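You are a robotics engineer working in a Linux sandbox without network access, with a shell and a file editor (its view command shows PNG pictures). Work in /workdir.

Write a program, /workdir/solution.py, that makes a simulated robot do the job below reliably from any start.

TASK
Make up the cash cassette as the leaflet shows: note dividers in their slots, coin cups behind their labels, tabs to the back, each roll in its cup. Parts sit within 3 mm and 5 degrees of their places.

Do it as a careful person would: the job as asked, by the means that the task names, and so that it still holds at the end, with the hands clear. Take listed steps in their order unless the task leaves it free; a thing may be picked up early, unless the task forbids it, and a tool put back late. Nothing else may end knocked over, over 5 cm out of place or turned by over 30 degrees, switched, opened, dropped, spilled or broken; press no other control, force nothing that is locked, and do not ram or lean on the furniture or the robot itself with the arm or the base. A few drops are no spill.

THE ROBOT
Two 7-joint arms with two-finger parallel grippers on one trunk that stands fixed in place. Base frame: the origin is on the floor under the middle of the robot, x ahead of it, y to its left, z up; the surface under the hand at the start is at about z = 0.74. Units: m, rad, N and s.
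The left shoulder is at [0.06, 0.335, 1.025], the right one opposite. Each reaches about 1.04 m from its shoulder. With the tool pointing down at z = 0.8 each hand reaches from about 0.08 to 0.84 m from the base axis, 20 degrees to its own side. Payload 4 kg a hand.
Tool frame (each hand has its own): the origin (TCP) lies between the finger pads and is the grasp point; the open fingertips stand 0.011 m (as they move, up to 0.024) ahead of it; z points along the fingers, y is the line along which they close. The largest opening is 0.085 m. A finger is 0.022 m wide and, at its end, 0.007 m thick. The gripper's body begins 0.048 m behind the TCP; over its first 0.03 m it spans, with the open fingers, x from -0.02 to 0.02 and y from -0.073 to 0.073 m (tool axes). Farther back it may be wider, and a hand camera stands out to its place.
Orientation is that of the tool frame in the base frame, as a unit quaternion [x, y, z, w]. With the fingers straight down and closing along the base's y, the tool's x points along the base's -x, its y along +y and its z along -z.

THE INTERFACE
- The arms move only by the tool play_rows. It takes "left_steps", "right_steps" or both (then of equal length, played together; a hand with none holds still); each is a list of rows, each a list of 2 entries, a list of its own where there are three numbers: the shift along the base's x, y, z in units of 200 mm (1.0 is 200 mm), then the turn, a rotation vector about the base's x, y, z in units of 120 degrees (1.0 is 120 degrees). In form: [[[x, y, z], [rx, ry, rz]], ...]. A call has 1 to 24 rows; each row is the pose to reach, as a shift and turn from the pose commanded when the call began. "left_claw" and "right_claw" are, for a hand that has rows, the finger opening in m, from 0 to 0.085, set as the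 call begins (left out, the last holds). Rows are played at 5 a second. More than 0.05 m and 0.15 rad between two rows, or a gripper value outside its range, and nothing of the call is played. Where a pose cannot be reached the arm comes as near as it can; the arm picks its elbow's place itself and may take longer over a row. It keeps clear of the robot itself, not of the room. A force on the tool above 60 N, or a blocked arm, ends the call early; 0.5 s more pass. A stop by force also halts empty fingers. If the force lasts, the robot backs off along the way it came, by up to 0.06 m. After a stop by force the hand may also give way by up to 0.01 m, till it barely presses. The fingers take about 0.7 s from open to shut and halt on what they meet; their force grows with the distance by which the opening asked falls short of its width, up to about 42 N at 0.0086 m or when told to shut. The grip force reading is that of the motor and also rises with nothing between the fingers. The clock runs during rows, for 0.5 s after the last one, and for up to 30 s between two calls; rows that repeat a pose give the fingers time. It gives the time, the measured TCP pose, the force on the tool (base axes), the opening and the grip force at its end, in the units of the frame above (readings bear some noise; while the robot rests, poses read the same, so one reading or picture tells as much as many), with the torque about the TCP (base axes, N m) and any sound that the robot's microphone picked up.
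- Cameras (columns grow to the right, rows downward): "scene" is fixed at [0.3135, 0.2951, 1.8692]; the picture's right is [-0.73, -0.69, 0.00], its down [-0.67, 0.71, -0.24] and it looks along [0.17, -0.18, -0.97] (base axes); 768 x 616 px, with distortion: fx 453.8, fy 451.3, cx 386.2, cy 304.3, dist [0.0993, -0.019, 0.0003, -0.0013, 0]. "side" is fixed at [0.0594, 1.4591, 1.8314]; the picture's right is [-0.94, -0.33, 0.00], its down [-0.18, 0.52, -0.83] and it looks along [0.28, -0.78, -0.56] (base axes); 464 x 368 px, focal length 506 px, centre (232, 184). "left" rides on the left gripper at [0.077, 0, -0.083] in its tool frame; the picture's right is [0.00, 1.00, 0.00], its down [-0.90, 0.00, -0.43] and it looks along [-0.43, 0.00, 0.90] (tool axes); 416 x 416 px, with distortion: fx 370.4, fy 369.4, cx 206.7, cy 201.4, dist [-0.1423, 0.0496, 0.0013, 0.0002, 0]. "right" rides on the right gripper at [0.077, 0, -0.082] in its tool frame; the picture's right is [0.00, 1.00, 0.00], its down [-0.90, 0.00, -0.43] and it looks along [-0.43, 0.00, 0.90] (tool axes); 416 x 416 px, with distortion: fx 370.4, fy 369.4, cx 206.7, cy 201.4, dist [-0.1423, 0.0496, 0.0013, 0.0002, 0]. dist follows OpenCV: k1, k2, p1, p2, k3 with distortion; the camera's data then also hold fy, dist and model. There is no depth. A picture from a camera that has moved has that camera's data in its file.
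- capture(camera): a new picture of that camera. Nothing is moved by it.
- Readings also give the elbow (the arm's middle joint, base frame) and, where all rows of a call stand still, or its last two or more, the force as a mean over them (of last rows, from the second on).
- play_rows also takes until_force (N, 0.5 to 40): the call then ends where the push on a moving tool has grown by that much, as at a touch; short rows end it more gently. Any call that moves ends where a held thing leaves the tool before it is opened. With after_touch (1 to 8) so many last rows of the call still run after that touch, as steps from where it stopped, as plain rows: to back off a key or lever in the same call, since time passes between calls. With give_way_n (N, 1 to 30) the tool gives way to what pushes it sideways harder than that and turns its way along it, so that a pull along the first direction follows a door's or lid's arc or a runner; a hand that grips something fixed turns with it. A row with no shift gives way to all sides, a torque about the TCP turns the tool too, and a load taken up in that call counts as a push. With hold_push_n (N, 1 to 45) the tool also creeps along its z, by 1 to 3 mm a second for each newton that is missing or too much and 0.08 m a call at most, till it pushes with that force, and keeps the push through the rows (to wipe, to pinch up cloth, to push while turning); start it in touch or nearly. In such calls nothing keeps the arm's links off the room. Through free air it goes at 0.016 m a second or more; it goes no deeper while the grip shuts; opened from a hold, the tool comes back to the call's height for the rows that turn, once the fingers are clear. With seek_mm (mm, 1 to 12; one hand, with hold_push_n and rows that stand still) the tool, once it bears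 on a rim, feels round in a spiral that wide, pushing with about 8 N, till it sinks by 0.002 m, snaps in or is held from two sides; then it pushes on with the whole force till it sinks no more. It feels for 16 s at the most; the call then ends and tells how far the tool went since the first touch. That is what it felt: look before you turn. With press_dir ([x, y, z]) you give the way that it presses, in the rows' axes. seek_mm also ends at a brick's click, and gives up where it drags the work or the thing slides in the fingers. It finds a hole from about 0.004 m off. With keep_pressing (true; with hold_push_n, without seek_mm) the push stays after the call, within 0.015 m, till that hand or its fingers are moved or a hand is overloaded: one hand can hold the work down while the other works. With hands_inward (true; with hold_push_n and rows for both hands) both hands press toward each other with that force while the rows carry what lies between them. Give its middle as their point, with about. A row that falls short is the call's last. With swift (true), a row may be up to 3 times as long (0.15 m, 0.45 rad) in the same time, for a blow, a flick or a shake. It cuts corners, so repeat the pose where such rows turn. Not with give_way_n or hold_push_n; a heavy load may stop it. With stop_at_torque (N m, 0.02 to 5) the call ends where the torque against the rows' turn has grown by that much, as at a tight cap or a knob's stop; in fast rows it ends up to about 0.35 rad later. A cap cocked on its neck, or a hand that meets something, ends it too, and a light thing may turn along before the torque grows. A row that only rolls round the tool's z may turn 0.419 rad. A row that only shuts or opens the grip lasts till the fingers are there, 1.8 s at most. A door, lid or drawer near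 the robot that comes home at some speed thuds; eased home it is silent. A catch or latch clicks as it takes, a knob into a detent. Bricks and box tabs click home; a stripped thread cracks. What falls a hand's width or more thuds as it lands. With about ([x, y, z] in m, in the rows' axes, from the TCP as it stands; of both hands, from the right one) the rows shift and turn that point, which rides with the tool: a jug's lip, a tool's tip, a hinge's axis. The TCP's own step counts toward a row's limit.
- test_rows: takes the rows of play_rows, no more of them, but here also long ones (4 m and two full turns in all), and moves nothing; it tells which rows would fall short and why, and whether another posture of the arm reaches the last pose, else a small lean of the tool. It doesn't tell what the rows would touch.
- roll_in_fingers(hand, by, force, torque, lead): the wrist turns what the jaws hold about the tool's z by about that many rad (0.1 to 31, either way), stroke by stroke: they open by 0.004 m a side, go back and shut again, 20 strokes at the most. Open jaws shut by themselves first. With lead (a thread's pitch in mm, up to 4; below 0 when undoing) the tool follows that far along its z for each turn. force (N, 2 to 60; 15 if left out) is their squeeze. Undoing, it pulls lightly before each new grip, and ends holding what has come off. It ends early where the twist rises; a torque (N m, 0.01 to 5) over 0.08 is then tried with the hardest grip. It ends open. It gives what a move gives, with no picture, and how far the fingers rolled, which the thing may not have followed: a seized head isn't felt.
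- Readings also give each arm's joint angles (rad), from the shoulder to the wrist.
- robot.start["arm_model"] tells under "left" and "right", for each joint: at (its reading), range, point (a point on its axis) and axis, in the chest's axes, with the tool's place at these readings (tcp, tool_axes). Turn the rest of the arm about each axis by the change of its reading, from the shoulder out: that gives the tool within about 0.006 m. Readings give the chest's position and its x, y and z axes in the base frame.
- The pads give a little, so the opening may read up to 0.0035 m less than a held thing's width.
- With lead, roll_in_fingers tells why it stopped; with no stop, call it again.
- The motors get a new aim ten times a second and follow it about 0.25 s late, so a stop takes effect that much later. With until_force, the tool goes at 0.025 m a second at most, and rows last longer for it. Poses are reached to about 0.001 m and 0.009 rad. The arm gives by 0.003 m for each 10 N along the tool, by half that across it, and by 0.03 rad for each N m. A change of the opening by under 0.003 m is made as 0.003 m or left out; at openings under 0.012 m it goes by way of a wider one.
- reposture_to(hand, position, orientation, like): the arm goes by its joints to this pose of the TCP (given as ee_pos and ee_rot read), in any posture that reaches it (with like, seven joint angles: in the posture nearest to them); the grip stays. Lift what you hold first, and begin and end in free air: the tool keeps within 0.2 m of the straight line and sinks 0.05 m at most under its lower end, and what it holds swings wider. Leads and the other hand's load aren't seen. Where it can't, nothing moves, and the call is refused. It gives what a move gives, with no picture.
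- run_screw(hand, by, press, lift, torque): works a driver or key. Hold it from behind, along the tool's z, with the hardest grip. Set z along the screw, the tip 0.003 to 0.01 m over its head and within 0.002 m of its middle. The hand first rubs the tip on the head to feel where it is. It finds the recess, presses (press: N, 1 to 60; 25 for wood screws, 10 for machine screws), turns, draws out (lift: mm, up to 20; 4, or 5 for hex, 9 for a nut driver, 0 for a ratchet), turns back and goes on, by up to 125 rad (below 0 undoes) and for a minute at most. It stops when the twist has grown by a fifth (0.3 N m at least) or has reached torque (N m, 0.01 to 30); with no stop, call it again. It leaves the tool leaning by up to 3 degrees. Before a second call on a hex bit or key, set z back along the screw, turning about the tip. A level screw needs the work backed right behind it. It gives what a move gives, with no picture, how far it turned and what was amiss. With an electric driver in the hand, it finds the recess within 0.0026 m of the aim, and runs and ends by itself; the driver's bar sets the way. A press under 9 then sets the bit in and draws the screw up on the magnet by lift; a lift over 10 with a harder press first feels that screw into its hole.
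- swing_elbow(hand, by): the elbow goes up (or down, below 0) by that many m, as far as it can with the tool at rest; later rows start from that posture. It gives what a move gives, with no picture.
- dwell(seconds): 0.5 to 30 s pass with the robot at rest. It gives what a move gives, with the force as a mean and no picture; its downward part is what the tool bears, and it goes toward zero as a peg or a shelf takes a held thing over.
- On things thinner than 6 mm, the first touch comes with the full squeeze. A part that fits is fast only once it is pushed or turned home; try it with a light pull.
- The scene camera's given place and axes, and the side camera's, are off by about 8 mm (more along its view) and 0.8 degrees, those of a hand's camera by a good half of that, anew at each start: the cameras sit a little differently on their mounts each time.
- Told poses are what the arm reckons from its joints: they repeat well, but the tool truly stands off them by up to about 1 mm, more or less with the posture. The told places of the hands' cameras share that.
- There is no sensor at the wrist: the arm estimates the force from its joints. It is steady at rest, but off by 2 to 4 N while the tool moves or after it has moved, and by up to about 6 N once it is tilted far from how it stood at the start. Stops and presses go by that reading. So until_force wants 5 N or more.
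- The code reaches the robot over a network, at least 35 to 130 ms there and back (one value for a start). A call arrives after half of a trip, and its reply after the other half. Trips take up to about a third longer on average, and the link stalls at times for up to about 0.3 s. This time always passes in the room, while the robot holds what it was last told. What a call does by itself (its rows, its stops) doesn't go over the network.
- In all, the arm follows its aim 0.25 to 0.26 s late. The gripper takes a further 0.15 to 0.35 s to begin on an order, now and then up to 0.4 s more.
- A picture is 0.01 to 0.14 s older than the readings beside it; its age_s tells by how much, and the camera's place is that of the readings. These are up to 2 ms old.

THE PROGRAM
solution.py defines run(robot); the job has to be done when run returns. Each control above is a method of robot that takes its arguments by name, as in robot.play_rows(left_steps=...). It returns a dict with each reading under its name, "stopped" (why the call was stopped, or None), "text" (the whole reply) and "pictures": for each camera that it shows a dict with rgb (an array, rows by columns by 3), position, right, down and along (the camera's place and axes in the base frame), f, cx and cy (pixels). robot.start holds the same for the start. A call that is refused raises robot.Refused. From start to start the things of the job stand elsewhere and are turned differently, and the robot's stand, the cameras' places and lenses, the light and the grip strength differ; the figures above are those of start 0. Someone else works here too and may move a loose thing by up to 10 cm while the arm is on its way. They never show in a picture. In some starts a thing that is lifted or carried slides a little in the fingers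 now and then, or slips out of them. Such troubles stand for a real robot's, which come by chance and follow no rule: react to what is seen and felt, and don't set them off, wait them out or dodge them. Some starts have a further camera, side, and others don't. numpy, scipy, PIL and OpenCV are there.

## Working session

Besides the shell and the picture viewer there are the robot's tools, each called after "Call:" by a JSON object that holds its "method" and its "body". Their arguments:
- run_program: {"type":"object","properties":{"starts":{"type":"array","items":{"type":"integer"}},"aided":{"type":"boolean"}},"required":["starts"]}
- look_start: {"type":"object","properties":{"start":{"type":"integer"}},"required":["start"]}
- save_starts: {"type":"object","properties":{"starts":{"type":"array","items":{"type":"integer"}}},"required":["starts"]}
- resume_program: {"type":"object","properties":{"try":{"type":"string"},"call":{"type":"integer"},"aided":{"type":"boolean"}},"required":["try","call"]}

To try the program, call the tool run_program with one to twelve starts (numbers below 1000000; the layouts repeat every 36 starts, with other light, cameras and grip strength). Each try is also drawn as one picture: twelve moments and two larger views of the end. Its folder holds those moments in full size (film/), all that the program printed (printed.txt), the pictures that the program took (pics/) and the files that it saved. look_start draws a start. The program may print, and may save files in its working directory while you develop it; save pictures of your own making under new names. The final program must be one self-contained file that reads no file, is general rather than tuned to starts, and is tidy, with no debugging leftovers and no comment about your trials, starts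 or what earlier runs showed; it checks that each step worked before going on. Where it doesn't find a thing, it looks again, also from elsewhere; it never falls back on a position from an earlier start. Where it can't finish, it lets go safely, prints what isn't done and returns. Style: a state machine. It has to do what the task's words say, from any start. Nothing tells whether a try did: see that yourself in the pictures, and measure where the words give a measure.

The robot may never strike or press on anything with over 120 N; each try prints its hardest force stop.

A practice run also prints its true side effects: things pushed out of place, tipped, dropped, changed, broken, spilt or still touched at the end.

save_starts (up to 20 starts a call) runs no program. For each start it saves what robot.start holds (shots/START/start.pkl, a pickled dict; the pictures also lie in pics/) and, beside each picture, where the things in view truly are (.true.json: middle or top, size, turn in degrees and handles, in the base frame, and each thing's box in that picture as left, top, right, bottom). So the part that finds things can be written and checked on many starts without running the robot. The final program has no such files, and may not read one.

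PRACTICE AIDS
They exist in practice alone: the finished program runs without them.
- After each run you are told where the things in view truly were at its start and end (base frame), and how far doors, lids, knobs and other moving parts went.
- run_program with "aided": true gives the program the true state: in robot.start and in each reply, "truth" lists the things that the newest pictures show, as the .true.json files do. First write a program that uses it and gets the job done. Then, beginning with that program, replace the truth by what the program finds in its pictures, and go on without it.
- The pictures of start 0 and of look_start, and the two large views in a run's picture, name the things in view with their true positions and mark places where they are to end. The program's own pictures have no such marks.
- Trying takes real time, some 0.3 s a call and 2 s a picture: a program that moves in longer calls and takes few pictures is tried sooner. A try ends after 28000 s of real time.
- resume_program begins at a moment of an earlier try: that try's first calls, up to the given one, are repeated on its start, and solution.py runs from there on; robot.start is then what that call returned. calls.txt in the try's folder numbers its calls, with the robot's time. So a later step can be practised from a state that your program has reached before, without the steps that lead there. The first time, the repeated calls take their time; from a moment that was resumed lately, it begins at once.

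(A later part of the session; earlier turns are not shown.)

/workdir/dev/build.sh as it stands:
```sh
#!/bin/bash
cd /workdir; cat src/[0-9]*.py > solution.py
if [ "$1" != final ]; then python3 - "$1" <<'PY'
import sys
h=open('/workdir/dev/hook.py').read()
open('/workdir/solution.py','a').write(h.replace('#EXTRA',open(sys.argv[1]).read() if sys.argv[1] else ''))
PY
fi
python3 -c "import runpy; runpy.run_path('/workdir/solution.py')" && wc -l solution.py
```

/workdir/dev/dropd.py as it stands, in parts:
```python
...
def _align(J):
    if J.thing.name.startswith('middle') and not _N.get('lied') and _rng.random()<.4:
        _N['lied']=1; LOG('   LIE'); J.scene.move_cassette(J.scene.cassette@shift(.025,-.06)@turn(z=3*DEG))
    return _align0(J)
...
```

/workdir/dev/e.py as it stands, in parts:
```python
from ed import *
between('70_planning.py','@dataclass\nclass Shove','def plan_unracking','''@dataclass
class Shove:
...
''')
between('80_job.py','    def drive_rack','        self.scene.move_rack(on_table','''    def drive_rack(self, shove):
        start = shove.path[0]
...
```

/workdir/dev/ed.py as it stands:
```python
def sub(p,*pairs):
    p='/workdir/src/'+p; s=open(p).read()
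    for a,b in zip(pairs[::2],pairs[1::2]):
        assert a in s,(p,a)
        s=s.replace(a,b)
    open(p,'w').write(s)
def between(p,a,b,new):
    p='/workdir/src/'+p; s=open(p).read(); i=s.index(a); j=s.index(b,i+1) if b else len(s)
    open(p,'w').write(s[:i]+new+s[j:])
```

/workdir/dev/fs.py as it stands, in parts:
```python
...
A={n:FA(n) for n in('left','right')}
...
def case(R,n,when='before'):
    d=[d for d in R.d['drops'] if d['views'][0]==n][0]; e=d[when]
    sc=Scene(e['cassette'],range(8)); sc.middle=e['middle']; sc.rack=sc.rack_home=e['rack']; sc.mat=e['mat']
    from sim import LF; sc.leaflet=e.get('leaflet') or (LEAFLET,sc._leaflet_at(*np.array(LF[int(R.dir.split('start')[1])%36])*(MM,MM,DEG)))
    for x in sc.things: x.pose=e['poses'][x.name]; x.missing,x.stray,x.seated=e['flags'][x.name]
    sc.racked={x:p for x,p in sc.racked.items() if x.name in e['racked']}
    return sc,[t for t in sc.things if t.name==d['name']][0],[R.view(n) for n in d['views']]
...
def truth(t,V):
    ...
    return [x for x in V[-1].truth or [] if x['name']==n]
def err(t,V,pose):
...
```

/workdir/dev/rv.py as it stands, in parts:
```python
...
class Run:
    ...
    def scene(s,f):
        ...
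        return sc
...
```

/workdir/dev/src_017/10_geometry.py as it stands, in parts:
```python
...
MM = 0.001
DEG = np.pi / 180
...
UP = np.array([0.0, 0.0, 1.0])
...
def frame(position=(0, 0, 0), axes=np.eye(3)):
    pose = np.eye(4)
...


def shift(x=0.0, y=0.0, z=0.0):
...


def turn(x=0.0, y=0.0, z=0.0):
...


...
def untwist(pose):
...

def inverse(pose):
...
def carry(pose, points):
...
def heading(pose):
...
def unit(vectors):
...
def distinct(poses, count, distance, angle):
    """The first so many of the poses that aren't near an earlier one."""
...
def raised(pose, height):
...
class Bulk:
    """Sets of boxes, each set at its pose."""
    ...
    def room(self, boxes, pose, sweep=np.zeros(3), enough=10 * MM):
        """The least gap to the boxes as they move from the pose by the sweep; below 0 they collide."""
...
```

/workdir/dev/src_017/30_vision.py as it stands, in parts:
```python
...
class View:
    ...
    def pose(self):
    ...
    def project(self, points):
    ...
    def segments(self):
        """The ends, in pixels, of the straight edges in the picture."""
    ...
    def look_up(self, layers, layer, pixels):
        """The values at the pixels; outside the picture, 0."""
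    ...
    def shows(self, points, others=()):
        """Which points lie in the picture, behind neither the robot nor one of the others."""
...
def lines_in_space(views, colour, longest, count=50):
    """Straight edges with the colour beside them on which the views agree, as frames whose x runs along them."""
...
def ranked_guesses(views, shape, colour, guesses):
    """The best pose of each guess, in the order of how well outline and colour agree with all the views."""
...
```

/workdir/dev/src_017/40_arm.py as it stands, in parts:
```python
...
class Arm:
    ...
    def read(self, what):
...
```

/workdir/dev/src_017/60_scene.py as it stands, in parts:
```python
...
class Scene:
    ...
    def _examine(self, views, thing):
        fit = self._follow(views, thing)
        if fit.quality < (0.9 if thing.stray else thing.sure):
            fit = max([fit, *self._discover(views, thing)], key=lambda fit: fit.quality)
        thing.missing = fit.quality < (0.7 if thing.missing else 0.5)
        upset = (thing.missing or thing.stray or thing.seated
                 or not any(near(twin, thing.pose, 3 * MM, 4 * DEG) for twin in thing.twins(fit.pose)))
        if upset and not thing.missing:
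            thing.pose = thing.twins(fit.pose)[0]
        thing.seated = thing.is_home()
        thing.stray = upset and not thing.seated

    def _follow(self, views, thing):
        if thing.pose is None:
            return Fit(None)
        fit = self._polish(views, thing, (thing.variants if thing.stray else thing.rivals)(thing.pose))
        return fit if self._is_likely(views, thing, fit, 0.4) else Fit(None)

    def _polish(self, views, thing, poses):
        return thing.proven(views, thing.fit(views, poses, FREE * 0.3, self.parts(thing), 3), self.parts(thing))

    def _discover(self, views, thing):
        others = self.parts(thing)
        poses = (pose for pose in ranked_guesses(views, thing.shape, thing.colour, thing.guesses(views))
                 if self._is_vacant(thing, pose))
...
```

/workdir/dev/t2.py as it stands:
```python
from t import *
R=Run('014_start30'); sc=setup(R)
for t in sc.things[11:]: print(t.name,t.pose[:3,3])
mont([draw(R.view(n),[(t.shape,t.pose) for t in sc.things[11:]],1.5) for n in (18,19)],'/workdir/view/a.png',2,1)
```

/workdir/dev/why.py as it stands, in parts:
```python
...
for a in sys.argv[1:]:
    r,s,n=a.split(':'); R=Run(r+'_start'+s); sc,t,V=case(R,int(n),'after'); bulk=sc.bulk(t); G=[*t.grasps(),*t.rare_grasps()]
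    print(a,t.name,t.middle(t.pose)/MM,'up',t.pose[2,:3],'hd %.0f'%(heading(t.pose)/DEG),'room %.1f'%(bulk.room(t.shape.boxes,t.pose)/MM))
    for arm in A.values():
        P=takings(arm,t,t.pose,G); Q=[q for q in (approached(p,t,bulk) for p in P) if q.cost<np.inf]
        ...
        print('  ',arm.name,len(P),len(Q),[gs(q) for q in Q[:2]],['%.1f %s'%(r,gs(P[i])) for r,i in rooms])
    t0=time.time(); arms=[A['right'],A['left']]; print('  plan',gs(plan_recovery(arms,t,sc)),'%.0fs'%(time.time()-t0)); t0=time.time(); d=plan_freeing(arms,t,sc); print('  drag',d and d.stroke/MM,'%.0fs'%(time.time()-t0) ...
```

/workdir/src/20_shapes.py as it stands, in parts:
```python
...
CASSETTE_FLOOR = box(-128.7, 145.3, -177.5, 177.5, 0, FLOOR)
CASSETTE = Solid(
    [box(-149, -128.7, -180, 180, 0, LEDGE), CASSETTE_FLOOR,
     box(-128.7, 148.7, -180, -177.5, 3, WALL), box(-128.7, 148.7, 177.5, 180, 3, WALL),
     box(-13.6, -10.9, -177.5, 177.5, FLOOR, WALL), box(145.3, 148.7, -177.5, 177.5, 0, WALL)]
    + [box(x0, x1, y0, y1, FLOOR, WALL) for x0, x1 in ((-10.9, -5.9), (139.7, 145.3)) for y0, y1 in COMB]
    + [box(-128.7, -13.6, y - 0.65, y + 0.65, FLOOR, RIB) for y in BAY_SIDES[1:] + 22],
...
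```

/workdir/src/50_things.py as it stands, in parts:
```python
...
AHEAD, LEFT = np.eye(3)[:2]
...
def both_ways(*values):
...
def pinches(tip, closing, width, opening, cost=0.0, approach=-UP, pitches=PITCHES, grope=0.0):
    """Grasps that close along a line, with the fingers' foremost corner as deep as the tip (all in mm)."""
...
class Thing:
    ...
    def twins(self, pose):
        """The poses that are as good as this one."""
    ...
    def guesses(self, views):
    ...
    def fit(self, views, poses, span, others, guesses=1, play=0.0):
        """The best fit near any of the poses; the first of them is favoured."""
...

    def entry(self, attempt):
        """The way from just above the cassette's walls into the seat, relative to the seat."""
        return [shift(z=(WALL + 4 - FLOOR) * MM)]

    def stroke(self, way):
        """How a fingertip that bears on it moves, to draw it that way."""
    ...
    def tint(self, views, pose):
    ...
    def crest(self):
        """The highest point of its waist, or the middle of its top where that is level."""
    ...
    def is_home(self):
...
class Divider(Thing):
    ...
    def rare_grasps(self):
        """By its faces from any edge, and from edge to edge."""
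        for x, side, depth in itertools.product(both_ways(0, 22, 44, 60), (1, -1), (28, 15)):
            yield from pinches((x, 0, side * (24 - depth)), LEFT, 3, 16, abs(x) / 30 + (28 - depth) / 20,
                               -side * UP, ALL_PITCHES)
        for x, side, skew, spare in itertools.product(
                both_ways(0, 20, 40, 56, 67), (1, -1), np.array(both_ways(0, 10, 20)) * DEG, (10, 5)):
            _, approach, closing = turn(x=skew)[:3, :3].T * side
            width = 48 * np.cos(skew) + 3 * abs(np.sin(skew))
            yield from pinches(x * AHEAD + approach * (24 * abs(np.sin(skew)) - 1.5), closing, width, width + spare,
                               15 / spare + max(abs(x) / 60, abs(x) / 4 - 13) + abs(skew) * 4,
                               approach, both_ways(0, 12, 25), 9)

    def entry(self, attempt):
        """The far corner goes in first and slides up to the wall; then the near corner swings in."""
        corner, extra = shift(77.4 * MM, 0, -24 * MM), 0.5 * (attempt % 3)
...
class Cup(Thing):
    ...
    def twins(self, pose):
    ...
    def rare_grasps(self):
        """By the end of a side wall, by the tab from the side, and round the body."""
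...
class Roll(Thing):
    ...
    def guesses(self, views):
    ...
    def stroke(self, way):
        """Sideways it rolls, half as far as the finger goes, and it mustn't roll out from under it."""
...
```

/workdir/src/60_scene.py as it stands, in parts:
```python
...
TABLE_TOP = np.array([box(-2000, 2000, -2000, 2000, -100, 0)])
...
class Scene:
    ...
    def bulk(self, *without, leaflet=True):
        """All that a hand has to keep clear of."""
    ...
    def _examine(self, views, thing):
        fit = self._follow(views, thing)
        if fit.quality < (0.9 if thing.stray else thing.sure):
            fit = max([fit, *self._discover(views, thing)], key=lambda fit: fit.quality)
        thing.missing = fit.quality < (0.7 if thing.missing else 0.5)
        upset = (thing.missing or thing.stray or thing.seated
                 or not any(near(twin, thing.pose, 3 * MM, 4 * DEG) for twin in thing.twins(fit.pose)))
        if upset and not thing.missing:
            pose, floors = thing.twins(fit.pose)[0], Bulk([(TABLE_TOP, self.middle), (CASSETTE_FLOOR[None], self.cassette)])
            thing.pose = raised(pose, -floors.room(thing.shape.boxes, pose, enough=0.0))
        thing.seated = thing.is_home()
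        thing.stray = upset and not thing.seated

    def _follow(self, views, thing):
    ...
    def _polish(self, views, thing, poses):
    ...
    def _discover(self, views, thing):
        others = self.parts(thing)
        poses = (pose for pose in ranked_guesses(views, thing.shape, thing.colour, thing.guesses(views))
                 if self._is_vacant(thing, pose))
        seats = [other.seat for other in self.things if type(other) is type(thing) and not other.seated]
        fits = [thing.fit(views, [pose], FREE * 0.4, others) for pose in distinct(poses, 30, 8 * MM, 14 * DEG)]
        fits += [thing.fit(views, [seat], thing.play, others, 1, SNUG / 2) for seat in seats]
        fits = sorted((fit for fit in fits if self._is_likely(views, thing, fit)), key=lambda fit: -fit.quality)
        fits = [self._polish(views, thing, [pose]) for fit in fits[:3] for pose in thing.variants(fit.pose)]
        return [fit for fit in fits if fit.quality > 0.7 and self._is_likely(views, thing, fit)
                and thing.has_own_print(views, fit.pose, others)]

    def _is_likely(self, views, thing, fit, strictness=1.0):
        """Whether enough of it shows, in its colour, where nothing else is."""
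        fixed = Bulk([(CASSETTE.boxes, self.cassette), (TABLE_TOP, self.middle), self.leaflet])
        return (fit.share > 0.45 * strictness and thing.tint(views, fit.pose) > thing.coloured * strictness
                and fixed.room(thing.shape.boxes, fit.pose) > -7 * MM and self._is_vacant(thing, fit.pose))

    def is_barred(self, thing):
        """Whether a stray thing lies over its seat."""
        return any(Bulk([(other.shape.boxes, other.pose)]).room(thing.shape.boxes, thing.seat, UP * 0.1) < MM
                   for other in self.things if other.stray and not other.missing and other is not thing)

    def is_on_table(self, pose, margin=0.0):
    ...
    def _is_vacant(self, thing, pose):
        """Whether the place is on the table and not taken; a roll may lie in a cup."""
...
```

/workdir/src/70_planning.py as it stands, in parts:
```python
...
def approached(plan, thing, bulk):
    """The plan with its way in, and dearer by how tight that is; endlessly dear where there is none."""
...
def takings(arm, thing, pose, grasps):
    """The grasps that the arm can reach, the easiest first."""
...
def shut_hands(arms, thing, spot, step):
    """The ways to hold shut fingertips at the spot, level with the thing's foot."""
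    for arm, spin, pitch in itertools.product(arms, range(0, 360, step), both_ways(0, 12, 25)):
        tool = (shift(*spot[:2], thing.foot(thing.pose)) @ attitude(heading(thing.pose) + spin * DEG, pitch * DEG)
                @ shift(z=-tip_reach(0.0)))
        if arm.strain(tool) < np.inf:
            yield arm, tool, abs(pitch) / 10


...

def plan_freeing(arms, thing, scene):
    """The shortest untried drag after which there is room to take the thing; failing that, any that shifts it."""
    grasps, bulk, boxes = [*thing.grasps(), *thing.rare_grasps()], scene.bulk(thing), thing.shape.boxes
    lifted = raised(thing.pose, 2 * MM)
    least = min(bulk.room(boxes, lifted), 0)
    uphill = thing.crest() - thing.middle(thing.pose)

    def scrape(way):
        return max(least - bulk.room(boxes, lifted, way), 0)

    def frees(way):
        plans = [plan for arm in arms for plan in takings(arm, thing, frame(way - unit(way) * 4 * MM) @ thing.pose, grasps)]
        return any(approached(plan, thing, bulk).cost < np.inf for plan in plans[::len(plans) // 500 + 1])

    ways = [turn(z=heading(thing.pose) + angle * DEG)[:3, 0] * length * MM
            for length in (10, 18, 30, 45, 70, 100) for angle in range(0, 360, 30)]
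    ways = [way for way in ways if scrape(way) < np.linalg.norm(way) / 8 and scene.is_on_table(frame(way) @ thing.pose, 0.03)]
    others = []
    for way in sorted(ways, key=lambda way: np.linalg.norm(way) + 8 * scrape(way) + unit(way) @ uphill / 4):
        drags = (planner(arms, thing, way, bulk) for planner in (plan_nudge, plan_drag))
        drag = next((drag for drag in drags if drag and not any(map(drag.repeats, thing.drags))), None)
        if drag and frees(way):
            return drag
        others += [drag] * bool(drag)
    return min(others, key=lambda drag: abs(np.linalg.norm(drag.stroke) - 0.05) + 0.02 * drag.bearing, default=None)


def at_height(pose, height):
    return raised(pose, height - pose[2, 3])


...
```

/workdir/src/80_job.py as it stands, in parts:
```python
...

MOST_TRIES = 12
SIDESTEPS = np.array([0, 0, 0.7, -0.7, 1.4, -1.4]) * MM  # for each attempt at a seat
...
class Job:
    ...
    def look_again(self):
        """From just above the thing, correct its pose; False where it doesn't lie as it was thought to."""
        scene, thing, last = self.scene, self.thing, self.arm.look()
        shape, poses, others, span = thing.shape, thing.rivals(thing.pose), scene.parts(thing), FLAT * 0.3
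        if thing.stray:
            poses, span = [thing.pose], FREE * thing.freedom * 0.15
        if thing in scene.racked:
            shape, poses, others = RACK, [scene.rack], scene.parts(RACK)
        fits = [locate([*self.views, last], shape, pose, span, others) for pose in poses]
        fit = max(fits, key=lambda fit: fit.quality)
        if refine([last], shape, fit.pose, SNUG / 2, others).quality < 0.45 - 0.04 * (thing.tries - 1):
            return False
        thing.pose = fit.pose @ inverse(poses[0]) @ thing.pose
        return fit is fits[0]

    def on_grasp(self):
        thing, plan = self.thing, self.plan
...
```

View /workdir/view/a.png

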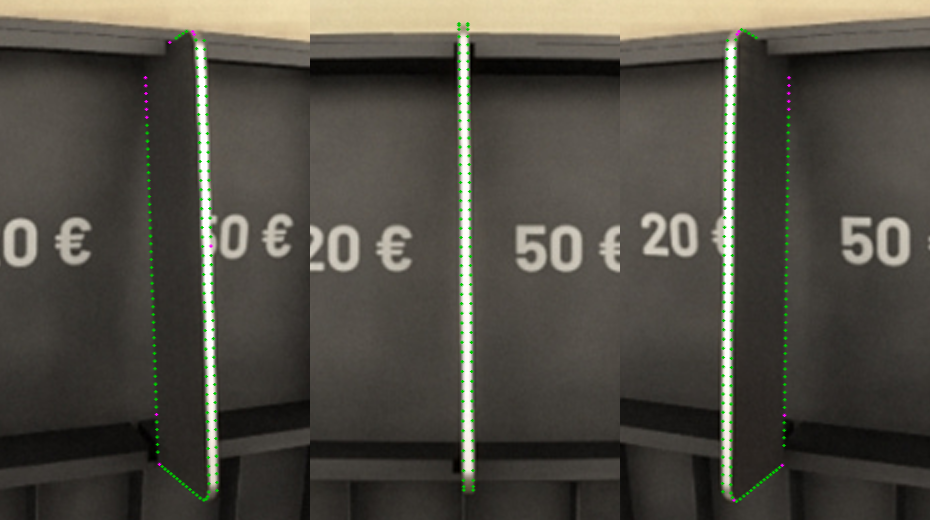

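```bash
cd /workdir/dev; awk '/^def (spatial_lines|lines_in|laid_on_lines|ranked_guesses|.*lines.*)\(/{p=1} /^def slid/{p=0} p' ../src/30_vision.py; cat > t.py <<'E'
from fs import *
R=Run('019_start216')
for n in (22,25):
    sc,t,V=case(R,n); G=list(t.guesses(V)); print(len(G),sorted(round(err(t,V,p)) for p in G)[:8])
    K=list(ranked_guesses(V,t.shape,t.colour,t.guesses(V))); print(len(K),[(i,round(err(t,V,p))) for i,p in enumerate(K) if err(t,V,p)<12][:5])
E
OMP_NUM_THREADS=1 python3 t.py
```

```text
def lines_in_space(views, colour, longest, count=50):
    """Straight edges with the colour beside them on which the views agree, as frames whose x runs along them."""
    heights, steps = TABLE + np.arange(-2, 125, 1.5)[:, None] * MM, np.linspace(0.05, 0.95, 7)[:, None]
    found = []
    for view in views:
        for start, end in view.segments:
            pixels, aside = start + steps * (end - start), unit(end - start)[::-1] * (3, -3)
            if max(view.look_up(view.tint(colour), 0, pixels + side).mean() for side in (aside, -aside)) < 0.3:
                continue
            starts, ends = np.broadcast_arrays(view.ground(start, heights)[:, None], view.ground(end, heights))
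            fits = np.linalg.norm(ends - starts, axis=2) < longest + 6 * MM
            starts, runs = starts[fits][:, None], (ends - starts)[fits][:, None]
            if not fits.any():
                continue
            scores = np.prod([other.edginess(starts + steps * runs, unit(runs)).mean(1) + 0.1
                              for other in views if other is not view], 0)
            best = scores.argmax()
            way, length = unit(runs[best, 0]), np.linalg.norm(runs[best])
            way *= np.sign(way[0] + way[1] * 0.6)
            side = unit(np.cross(UP, way))
            found.append((scores[best] * np.sqrt(length), length,
                          frame(starts[best, 0] + runs[best, 0] / 2, np.c_[way, side, np.cross(way, side)])))
    found.sort(key=lambda entry: -entry[0])
    kept = distinct((line for _, _, line in found), count, 5 * MM, 4 * DEG)
    return [(line, length) for _, length, line in found if any(line is other for other in kept)]


def laid_on_lines(views, shape, colour, ridges):
    """Guesses, each a pose and shifts of it: one of the shape's long ridges is laid on each line and rolled."""
    longest = np.ptp(shape.bounds[:, 0])
    for line, length in lines_in_space(views, colour, longest):
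        play = max(longest - length, 0) / 2
        slides = np.outer(np.linspace(-play, play, int(play / 0.002) + 1), line[:3, 0])
        for roll, ridge in itertools.product(np.arange(0, 360, 9) * DEG, ridges):
            pose = line @ turn(x=roll) @ inverse(ridge)
            if carry(pose, shape.core)[:, 2].min() > TABLE - 4 * MM:
                yield pose, slides


def ranked_guesses(views, shape, colour, guesses):
    """The best pose of each guess, in the order of how well outline and colour agree with all the views."""
    found = []
    for pose, slides in guesses:
        edginess = likeness = 0
        for view in views:
            edges = shape.edges(carry(inverse(pose), view.pose[:3, 3]), pose[2, :3], 3)
            edginess += view.edginess(carry(pose, edges.points) + slides[:, None], edges.along @ pose[:3, :3].T).mean(1)
            likeness += view.look_up(view.tint(colour), 0, view.project(carry(pose, shape.core) + slides[:, None])).mean(1)
        scores = edginess * (1 + likeness)
        found.append((scores.max(), frame(slides[scores.argmax()]) @ pose))
    return [pose for _, pose in sorted(found, key=lambda entry: -entry[0])]Traceback (most recent call last):
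  File "/workdir/dev/t.py", line 4, in <module>
    sc,t,V=case(R,n); G=list(t.guesses(V)); print(len(G),sorted(round(err(t,V,p)) for p in G)[:8])
                                                         ~~~~~~^^^^^^^^^^^^^^^^^^^^^^^^^^^^^^
  File "/workdir/dev/t.py", line 4, in <genexpr>
    sc,t,V=case(R,n); G=list(t.guesses(V)); print(len(G),sorted(round(err(t,V,p)) for p in G)[:8])
                                                                      ~~~^^^^^^^
  File "/workdir/dev/fs.py", line 32, in err
    return min([np.linalg.norm(t.middle(pose)-x['centre'])/MM for x in truth(t,V)] or [-1])
                               ~~~~~~~~^^^^^^
  File "/workdir/src/50_things.py", line 127, in middle
    return carry(pose, self.shape.bounds.mean(0))
  File "/workdir/src/10_geometry.py", line 47, in carry
    return np.asarray(points) @ pose[:3, :3].T + pose[:3, 3]
                                ~~~~^^^^^^^^
TypeError: tuple indices must be integers or slices, not tuple
```

```bash
cd /workdir/dev; cat > t.py <<'E'
from fs import *
R=Run('019_start216')
for n in (22,25):
    sc,t,V=case(R,n); tp=sc._polish(V,t,[raised(t.seat,.013)]).pose@shift(z=.024)
    L=lines_in_space(V,t.colour,.155); print(len(L),[(i,np.rint(untwist(inverse(tp)@l)/[MM,MM,MM,DEG,DEG,DEG]),round(k/MM)) for i,(l,k) in enumerate(L) if np.linalg.norm(untwist(inverse(tp)@l)[1:3])<.012])
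    print([sorted(np.linalg.norm(v.segments[:,0]-v.segments[:,1],axis=1)[np.linalg.norm(v.segments.mean(1)-v.project(tp[:3,3]),axis=1)<12].round()) for v in V])
    K=list(ranked_guesses(V,t.shape,t.colour,t.guesses(V))); print(len(K),[(i,round(err(t,V,p))) for i,p in enumerate(K) if err(t,V,p)<25][:5]); print([np.rint(carry(inverse(sc.cassette),p[:3,3])/MM) for p in distinct(K,30,.008,14*DEG)][::4])
E
OMP_NUM_THREADS=1 python3 t.py | sed 's/array//g; s/np.float64//g'
```

```text
50 [(0, ([-0.,  1., -1.,  0.,  1., -0.]), 150), (4, ([-28.,  -1.,   1.,   0.,   1.,  -1.]), 84), (8, ([-33.,  -1.,   3.,   0.,   1.,  -1.]), 76), (20, ([44., -1.,  1.,  0., -0.,  0.]), 52)]
[[(230.0), (231.0)], [(221.0), (223.0), (227.0), (229.0)], [(231.0), (232.0)]]
1504 [(119, 2), (130, 2), (140, 2), (161, 3), (173, 10)]
[([ 173., -104.,   29.]), ([ 196., -116.,   30.]), ([173., -57.,  35.]), ([171., -82.,  37.]), ([ 172., -109.,   22.]), ([170., -82.,  41.]), ([ 177., -112.,    7.]), ([173., -80.,  19.])]
50 [(0, ([-1.,  0., -4.,  0.,  0., -0.]), 152), (17, ([-32.,   1.,   2.,   0.,  -0.,   0.]), 72), (24, ([-39.,  -1.,   3.,   0.,  -0.,   0.]), 64), (32, ([156.,  -2.,  -1.,  -6., -75., -12.]), 68), (34, ([45., -1.,  1.,  0.,  3., -1.]), 53), (41, ([159.,  -2.,   1.,  -3., -68.,  -6.]), 65)]
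[[(168.0), (168.0)], [(151.0), (152.0), (153.0), (153.0)], [(169.0), (169.0)]]
1282 [(163, 3), (173, 2), (195, 5), (219, 11), (222, 11)]
[([ 173., -104.,   27.]), ([202., -10.,  22.]), ([ 173., -105.,   35.]), ([195., -80.,  35.]), ([200.,  13.,  39.]), ([199.,  27.,  35.]), ([179., -70.,   9.]), ([ 197., -118.,   28.])]
```

```bash
cd /workdir/dev; cat > t.py <<'E'
from fs import *
def scores(views, shape, colour, guesses):
    found=[[],[],[]]
    for pose, slides in guesses:
        edginess = likeness = 0
        for view in views:
            edges = shape.edges(carry(inverse(pose), view.pose[:3, 3]), pose[2, :3], 3)
            edginess += view.edginess(carry(pose, edges.points) + slides[:, None], edges.along @ pose[:3, :3].T).mean(1)
            likeness += view.look_up(view.tint(colour), 0, view.project(carry(pose, shape.core) + slides[:, None])).mean(1)
        for f,s in zip(found,(edginess*(1+likeness),edginess*(1+np.minimum(likeness,1.)),edginess*(1+np.minimum(likeness,.75)))):
            f.append((s.max(), frame(slides[s.argmax()]) @ pose))
    return [[p for _,p in sorted(f,key=lambda e:-e[0])] for f in found]
for run in sorted(glob.glob('../runs/01[3489]_*'))[int(sys.argv[1])::2]:
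    try: R=Run(run.split('/')[-1])
    except: continue
    last=None
    for d in R.d['drops'] or []:
        if 'divider' not in d['name'] or not d['before']['flags'][d['name']][0]: continue
        try: sc,t,V=case(R,d['views'][0])
        except: continue
        if not truth(t,V): continue
        o=[x for x in sc.things[:3] if x is not t and not x.missing]
        C=[np.array(x['centre']) for x in truth(t,V) if all(np.linalg.norm(x['centre']-y.pose[:3,3])>.012 for y in o)]
        if not C or not all(v.shows(C[0][None])[0] for v in V): continue
        b=sc.bulk(t,leaflet=False); fixed=Bulk([(CASSETTE.boxes,sc.cassette),(TABLE_TOP,sc.middle),sc.leaflet]); out=[]
        for K in scores(V,t.shape,t.colour,t.guesses(V)):
            for ok in (lambda p:True,lambda p:fixed.room(t.shape.boxes,p)>-.009 and b.room(t.shape.boxes,p)<.007):
                G=distinct((p for p in K if sc._is_vacant(t,p) and ok(p)),40,.008,14*DEG)
                out.append(next((i for i,p in enumerate(G) if np.linalg.norm(p[:3,3]-C[0])<.006),99))
        print(run[8:],d['views'][0],*out,flush=True)
E
for i in 0 1; do OMP_NUM_THREADS=1 timeout 560 python3 t.py $i > /tmp/o$i & done; wait; cat /tmp/o0 /tmp/o1 | wc -l;  cat /tmp/o0 /tmp/o1 | awk '$3+$4+$5+$6+$7+$8>8'
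```

```text
81
014_start26 34 20 19 0 0 0 0
014_start9 44 99 99 0 0 0 0
014_start9 47 99 25 8 3 9 4
019_start216 22 99 39 0 0 0 0
019_start216 25 99 35 0 0 0 0
019_start216 28 99 29 0 0 0 0
019_start227 22 7 7 0 0 0 0
019_start227 29 9 9 0 0 0 0
019_start231 44 5 5 3 3 3 3
014_start27 45 5 5 0 0 0 0
014_start29 29 99 99 4 4 4 4
018_start9 21 12 11 0 0 0 0
019_start219 67 99 99 5 4 3 3
019_start226 47 4 4 3 3 3 3
019_start229 38 3 3 3 3 3 3
019_start237 21 7 6 4 3 4 3
```

```bash
cd /workdir/dev; sed -e "s/'divider' not in d\['name'\]/'divider' in d['name']/; s/likeness,1.)/likeness,2.4)/; s/likeness,.75)/likeness,1.8)/; s/sc.things\[:3\] if/[] if/; s/for ok in (lambda p:True,.*/for ok in (lambda p:True,):/; s/np.linalg.norm(p\[:3,3\]-C\[0\])/np.linalg.norm(t.middle(p)-C[0])/" t.py > t2.py; for i in 0 1; do OMP_NUM_THREADS=1 timeout 560 python3 t2.py $i > /tmp/o$i & done; wait; cat /tmp/o0 /tmp/o1 | wc -l;  cat /tmp/o0 /tmp/o1 | awk '$3+$4+$5>8'
```

```text
55
014_start26 118 4 4 4
014_start27 157 4 4 4
```

```bash
cd /workdir/dev; python3 - <<'E'
from ed import *
sub('30_vision.py','def ranked_guesses(views, shape, colour, guesses):','def ranked_guesses(views, shape, colour, guesses, enough):',
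'scores = edginess * (1 + likeness)','scores = edginess * (1 + np.minimum(likeness, enough * len(views)))')
sub('60_scene.py','''        poses = (pose for pose in ranked_guesses(views, thing.shape, thing.colour, thing.guesses(views))
                 if self._is_vacant(thing, pose))
''','''        guesses = ranked_guesses(views, thing.shape, thing.colour, thing.guesses(views), thing.coloured * 4 / 3)
        poses = (pose for pose in guesses if self._is_vacant(thing, pose))
''',
'''            pose, floors = thing.twins(fit.pose)[0], Bulk([(TABLE_TOP, self.middle), (CASSETTE_FLOOR[None], self.cassette)])
            thing.pose = raised(pose, -floors.room(thing.shape.boxes, pose, enough=0.0))
        thing.seated = thing.is_home()
        thing.stray = upset and not thing.seated
''','''            thing.pose = thing.twins(fit.pose)[0]
        thing.seated = thing.is_home()
        thing.stray = upset and not thing.seated
        if thing.stray and not thing.missing:
            self.settle(thing)

    def settle(self, thing):
        """What seems to lie nearly flat on the table or the cassette's floor does so; nothing sinks into them."""
        floors = Bulk([(TABLE_TOP, self.middle), (CASSETTE_FLOOR[None], self.cassette)])
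        upward = max((*thing.pose[:3, :3].T, *-thing.pose[:3, :3].T), key=UP.dot)
        middle = frame(thing.middle(thing.pose))
        level = middle @ turn(*np.cross(upward, UP)) @ inverse(middle) @ thing.pose
        if upward[2] > np.cos(8 * DEG) and floors.room(thing.shape.boxes, level) < 3.2 * MM:
            thing.pose = level
        thing.pose = raised(thing.pose, -floors.room(thing.shape.boxes, thing.pose, enough=0.0))
''')
between('60_scene.py','    def _is_likely','    def is_barred','''    def _is_likely(self, views, thing, fit, strictness=1.0):
        """Whether enough of it shows, in its colour, resting on something, and where nothing else is."""
        fixed = Bulk([(CASSETTE.boxes, self.cassette), (TABLE_TOP, self.middle), self.leaflet])
        return (fit.share > 0.45 * strictness and thing.tint(views, fit.pose) > thing.coloured * strictness
                and self.bulk(thing, leaflet=False).room(thing.shape.boxes, fit.pose) < 7 * MM
                and fixed.room(thing.shape.boxes, fit.pose) > -7 * MM and self._is_vacant(thing, fit.pose))

''')
between('50_things.py','        for x, side, skew, spare in','    def entry(self, attempt):\n        """The far','''        for x, side, skew, spare in itertools.product(
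                both_ways(0, 20, 40, 56, 67), (1, -1), np.array(both_ways(0, 10, 20)) * DEG, (10, 5)):
            _, approach, closing = turn(x=skew)[:3, :3].T * side
            width = 48 * np.cos(skew) + 3 * abs(np.sin(skew))
            deeper = max(abs(x) - 40, 0) / 4  # near an end, a shallow grip would let it twist out
            yield from pinches(x * AHEAD + approach * (24 * abs(np.sin(skew)) - 1.5 + deeper), closing, width,
                               width + spare, 15 / spare + abs(x) / 60 + max(deeper - 4, 0) + abs(skew) * 4,
                               approach, both_ways(0, 12, 25), 9 - deeper)

''')
sub('70_planning.py','range(0, 360, step), both_ways(0, 12, 25)','range(0, 360, step), both_ways(0, 12, 25, 40)')
between('70_planning.py','def plan_freeing','def at_height','''def free_ways(thing, pose, lengths, scene):
    """The ways along which it can slide from the pose, the shortest and smoothest first."""
    bulk, boxes, lifted = scene.bulk(thing), thing.shape.boxes, raised(pose, 2 * MM)
    least, uphill = min(bulk.room(boxes, lifted), 0), thing.crest() - thing.middle(thing.pose)
    options = []
    for length, angle in itertools.product(np.array(lengths) * MM, range(0, 360, 30)):
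        way = turn(z=heading(pose) + angle * DEG)[:3, 0] * length
        scrape = 8 * max(least - bulk.room(boxes, lifted, way), 0)
        if scrape < min(length, 0.06) and scene.is_on_table(frame(way) @ pose, 0.03):
            options.append((length + scrape + unit(way) @ uphill / 4 + way[0] / 3, way))
    return [way for _, way in sorted(options, key=lambda option: option[0])]


def plan_freeing(arms, thing, scene):
    """An untried drag toward where the thing is easy to take; failing that, any that shifts it."""
    grasps, bulk = [grasp for grasp in (*thing.grasps(), *thing.rare_grasps()) if grasp.cost < 3], scene.bulk(thing)
    shortfall = min(4 + 7 * len(thing.drags), 18) * MM

    def frees(way):
        moved = frame(way - unit(way) * shortfall) @ thing.pose
        plans = [plan for arm in arms for plan in takings(arm, thing, moved, grasps)]
        return any(approached(plan, thing, bulk).cost < np.inf for plan in plans[::len(plans) // 500 + 1])

    options = []
    for way in free_ways(thing, thing.pose, shortfall / MM + np.array([6, 14, 26, 42, 66, 95, 130]), scene):
        drags = (planner(arms, thing, way, bulk) for planner in (plan_nudge, plan_drag))
        drag = next((drag for drag in drags if drag and not any(map(drag.repeats, thing.drags))), None)
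        if drag and frees(way):
            return drag
        options += [(way, drag)] * bool(drag)
    for way, drag in options:
        onward = free_ways(thing, frame(way * 0.9) @ thing.pose, (70, 130), scene)
        if any(frees(way + leg) for leg in onward if unit(leg)[0] < -0.8):
            return drag
    return min((drag for _, drag in options), default=None,
               key=lambda drag: abs(np.linalg.norm(drag.stroke) - 0.05) + 2 * max(drag.stroke[0], 0))


''')
sub('80_job.py','''        thing.pose = fit.pose @ inverse(poses[0]) @ thing.pose
''','''        thing.pose = fit.pose @ inverse(poses[0]) @ thing.pose
        if thing.stray:
            scene.settle(thing)
''','MOST_TRIES = 12','MOST_TRIES = 16')
s=open('why.py').read().replace("bulk=sc.bulk(t);","sc.settle(t); bulk=sc.bulk(t);").replace("for arm in A.values():","for arm in []:").replace("d and d.stroke/MM","d and (d.stroke/MM,d.bearing)"); open('why.py','w').write(s)
E
./build.sh /workdir/dev/dropd.py; OMP_NUM_THREADS=1 python3 why.py 014:2:23 014:9:39 014:25:41 014:25:76 019:229:60 > /tmp/o0 & OMP_NUM_THREADS=1 python3 why.py 019:229:69 019:229:91 019:236:91 019:236:94 019:236:31 > /tmp/o1; wait; cat /tmp/o0 /tmp/o1 | sed 's/  */ /g'
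```

```text
2390 solution.py
014:2:23 right note divider [ 623.17 -402.25 755.49] up [ 0.01 -0.82 -0.58] hd 82 room -2.0
 plan NONE 3s
 drag (array([ -14. , -102.04, 0. ]), False) 6s
014:9:39 middle note divider [ 725.82 -109.04 748.82] up [-0.01 -0.96 -0.28] hd -3 room 0.0
 plan NONE 2s
 drag (array([-49.91, 2.93, 0. ]), False) 8s
014:25:41 middle note divider [ 718.25 -393.19 748.82] up [ 0.01 -0.96 0.27] hd 90 room -0.0
 plan NONE 2s
 drag (array([ 0.41, 74. , 0. ]), False) 2s
014:25:76 middle note divider [ 725.02 -390.37 741.45] up [ 0. -1. -0.] hd 90 room -0.4
 plan NONE 2s
 drag (array([ 0.12, 74. , 0. ]), False) 3s
019:229:60 left note divider [ 712.36 -300.94 748.19] up [-0.02 -0.97 0.23] hd 86 room -0.0
 plan NONE 2s
 drag (array([16.88, 28.96, 0. ]), False) 3s
019:229:69 left note divider [ 719.45 -298.59 742.21] up [-0. -1. 0.] hd 88 room -2.2
 plan NONE 2s
 drag (array([ 9.72, 19.24, 0. ]), False) 3s
019:229:91 left note divider [ 774.66 -288.72 741.86] up [ 0. -1. 0.] hd 75 room -3.3
 plan NONE 2s
 drag (array([-22.43, -24.91, 0. ]), False) 3s
019:236:91 left note divider [ 836.83 -244.92 751.06] up [-0. 0.92 -0.4 ] hd 109 room -1.5
 plan NONE 1s
 drag (array([-16.04, 47.36, 0. ]), False) 5s
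019:236:94 left note divider [ 859.18 -277.73 742.49] up [ 0. 1. -0.] hd 112 room -0.5
 plan NONE 1s
 drag (array([1.46, 9.89, 0. ]), True) 3s
019:236:31 right note divider [ 673.79 -304.23 742.25] up [ 0. -1. -0.] hd 92 room -0.8
 plan NONE 3s
 drag (array([8.52, 5.23, 0. ]), True) 1s
```

```bash
cd /workdir/dev; python3 - <<'E'
from ed import *
between('50_things.py','            deeper = max(abs(x) - 40','    def entry(self, attempt):\n        """The far','''            outward = max(abs(x) - 40, 0) / 4  # near an end, a shallow grip would let it twist out
            deeper = 0 if skew else outward
            yield from pinches(x * AHEAD + approach * (24 * abs(np.sin(skew)) - 1.5 + deeper), closing, width,
                               width + spare, 15 / spare + abs(x) / 60 + max(outward - 4, 0) + abs(skew) * 4,
                               approach, both_ways(0, 12, 25), 9 - deeper)

''')
s=open('dropd.py').read().replace("_rng.random()<.4","_rng.random()<0"); open('dropd.py','w').write(s)
E
./build.sh /workdir/dev/dropd.py
```

```text
2391 solution.py
```

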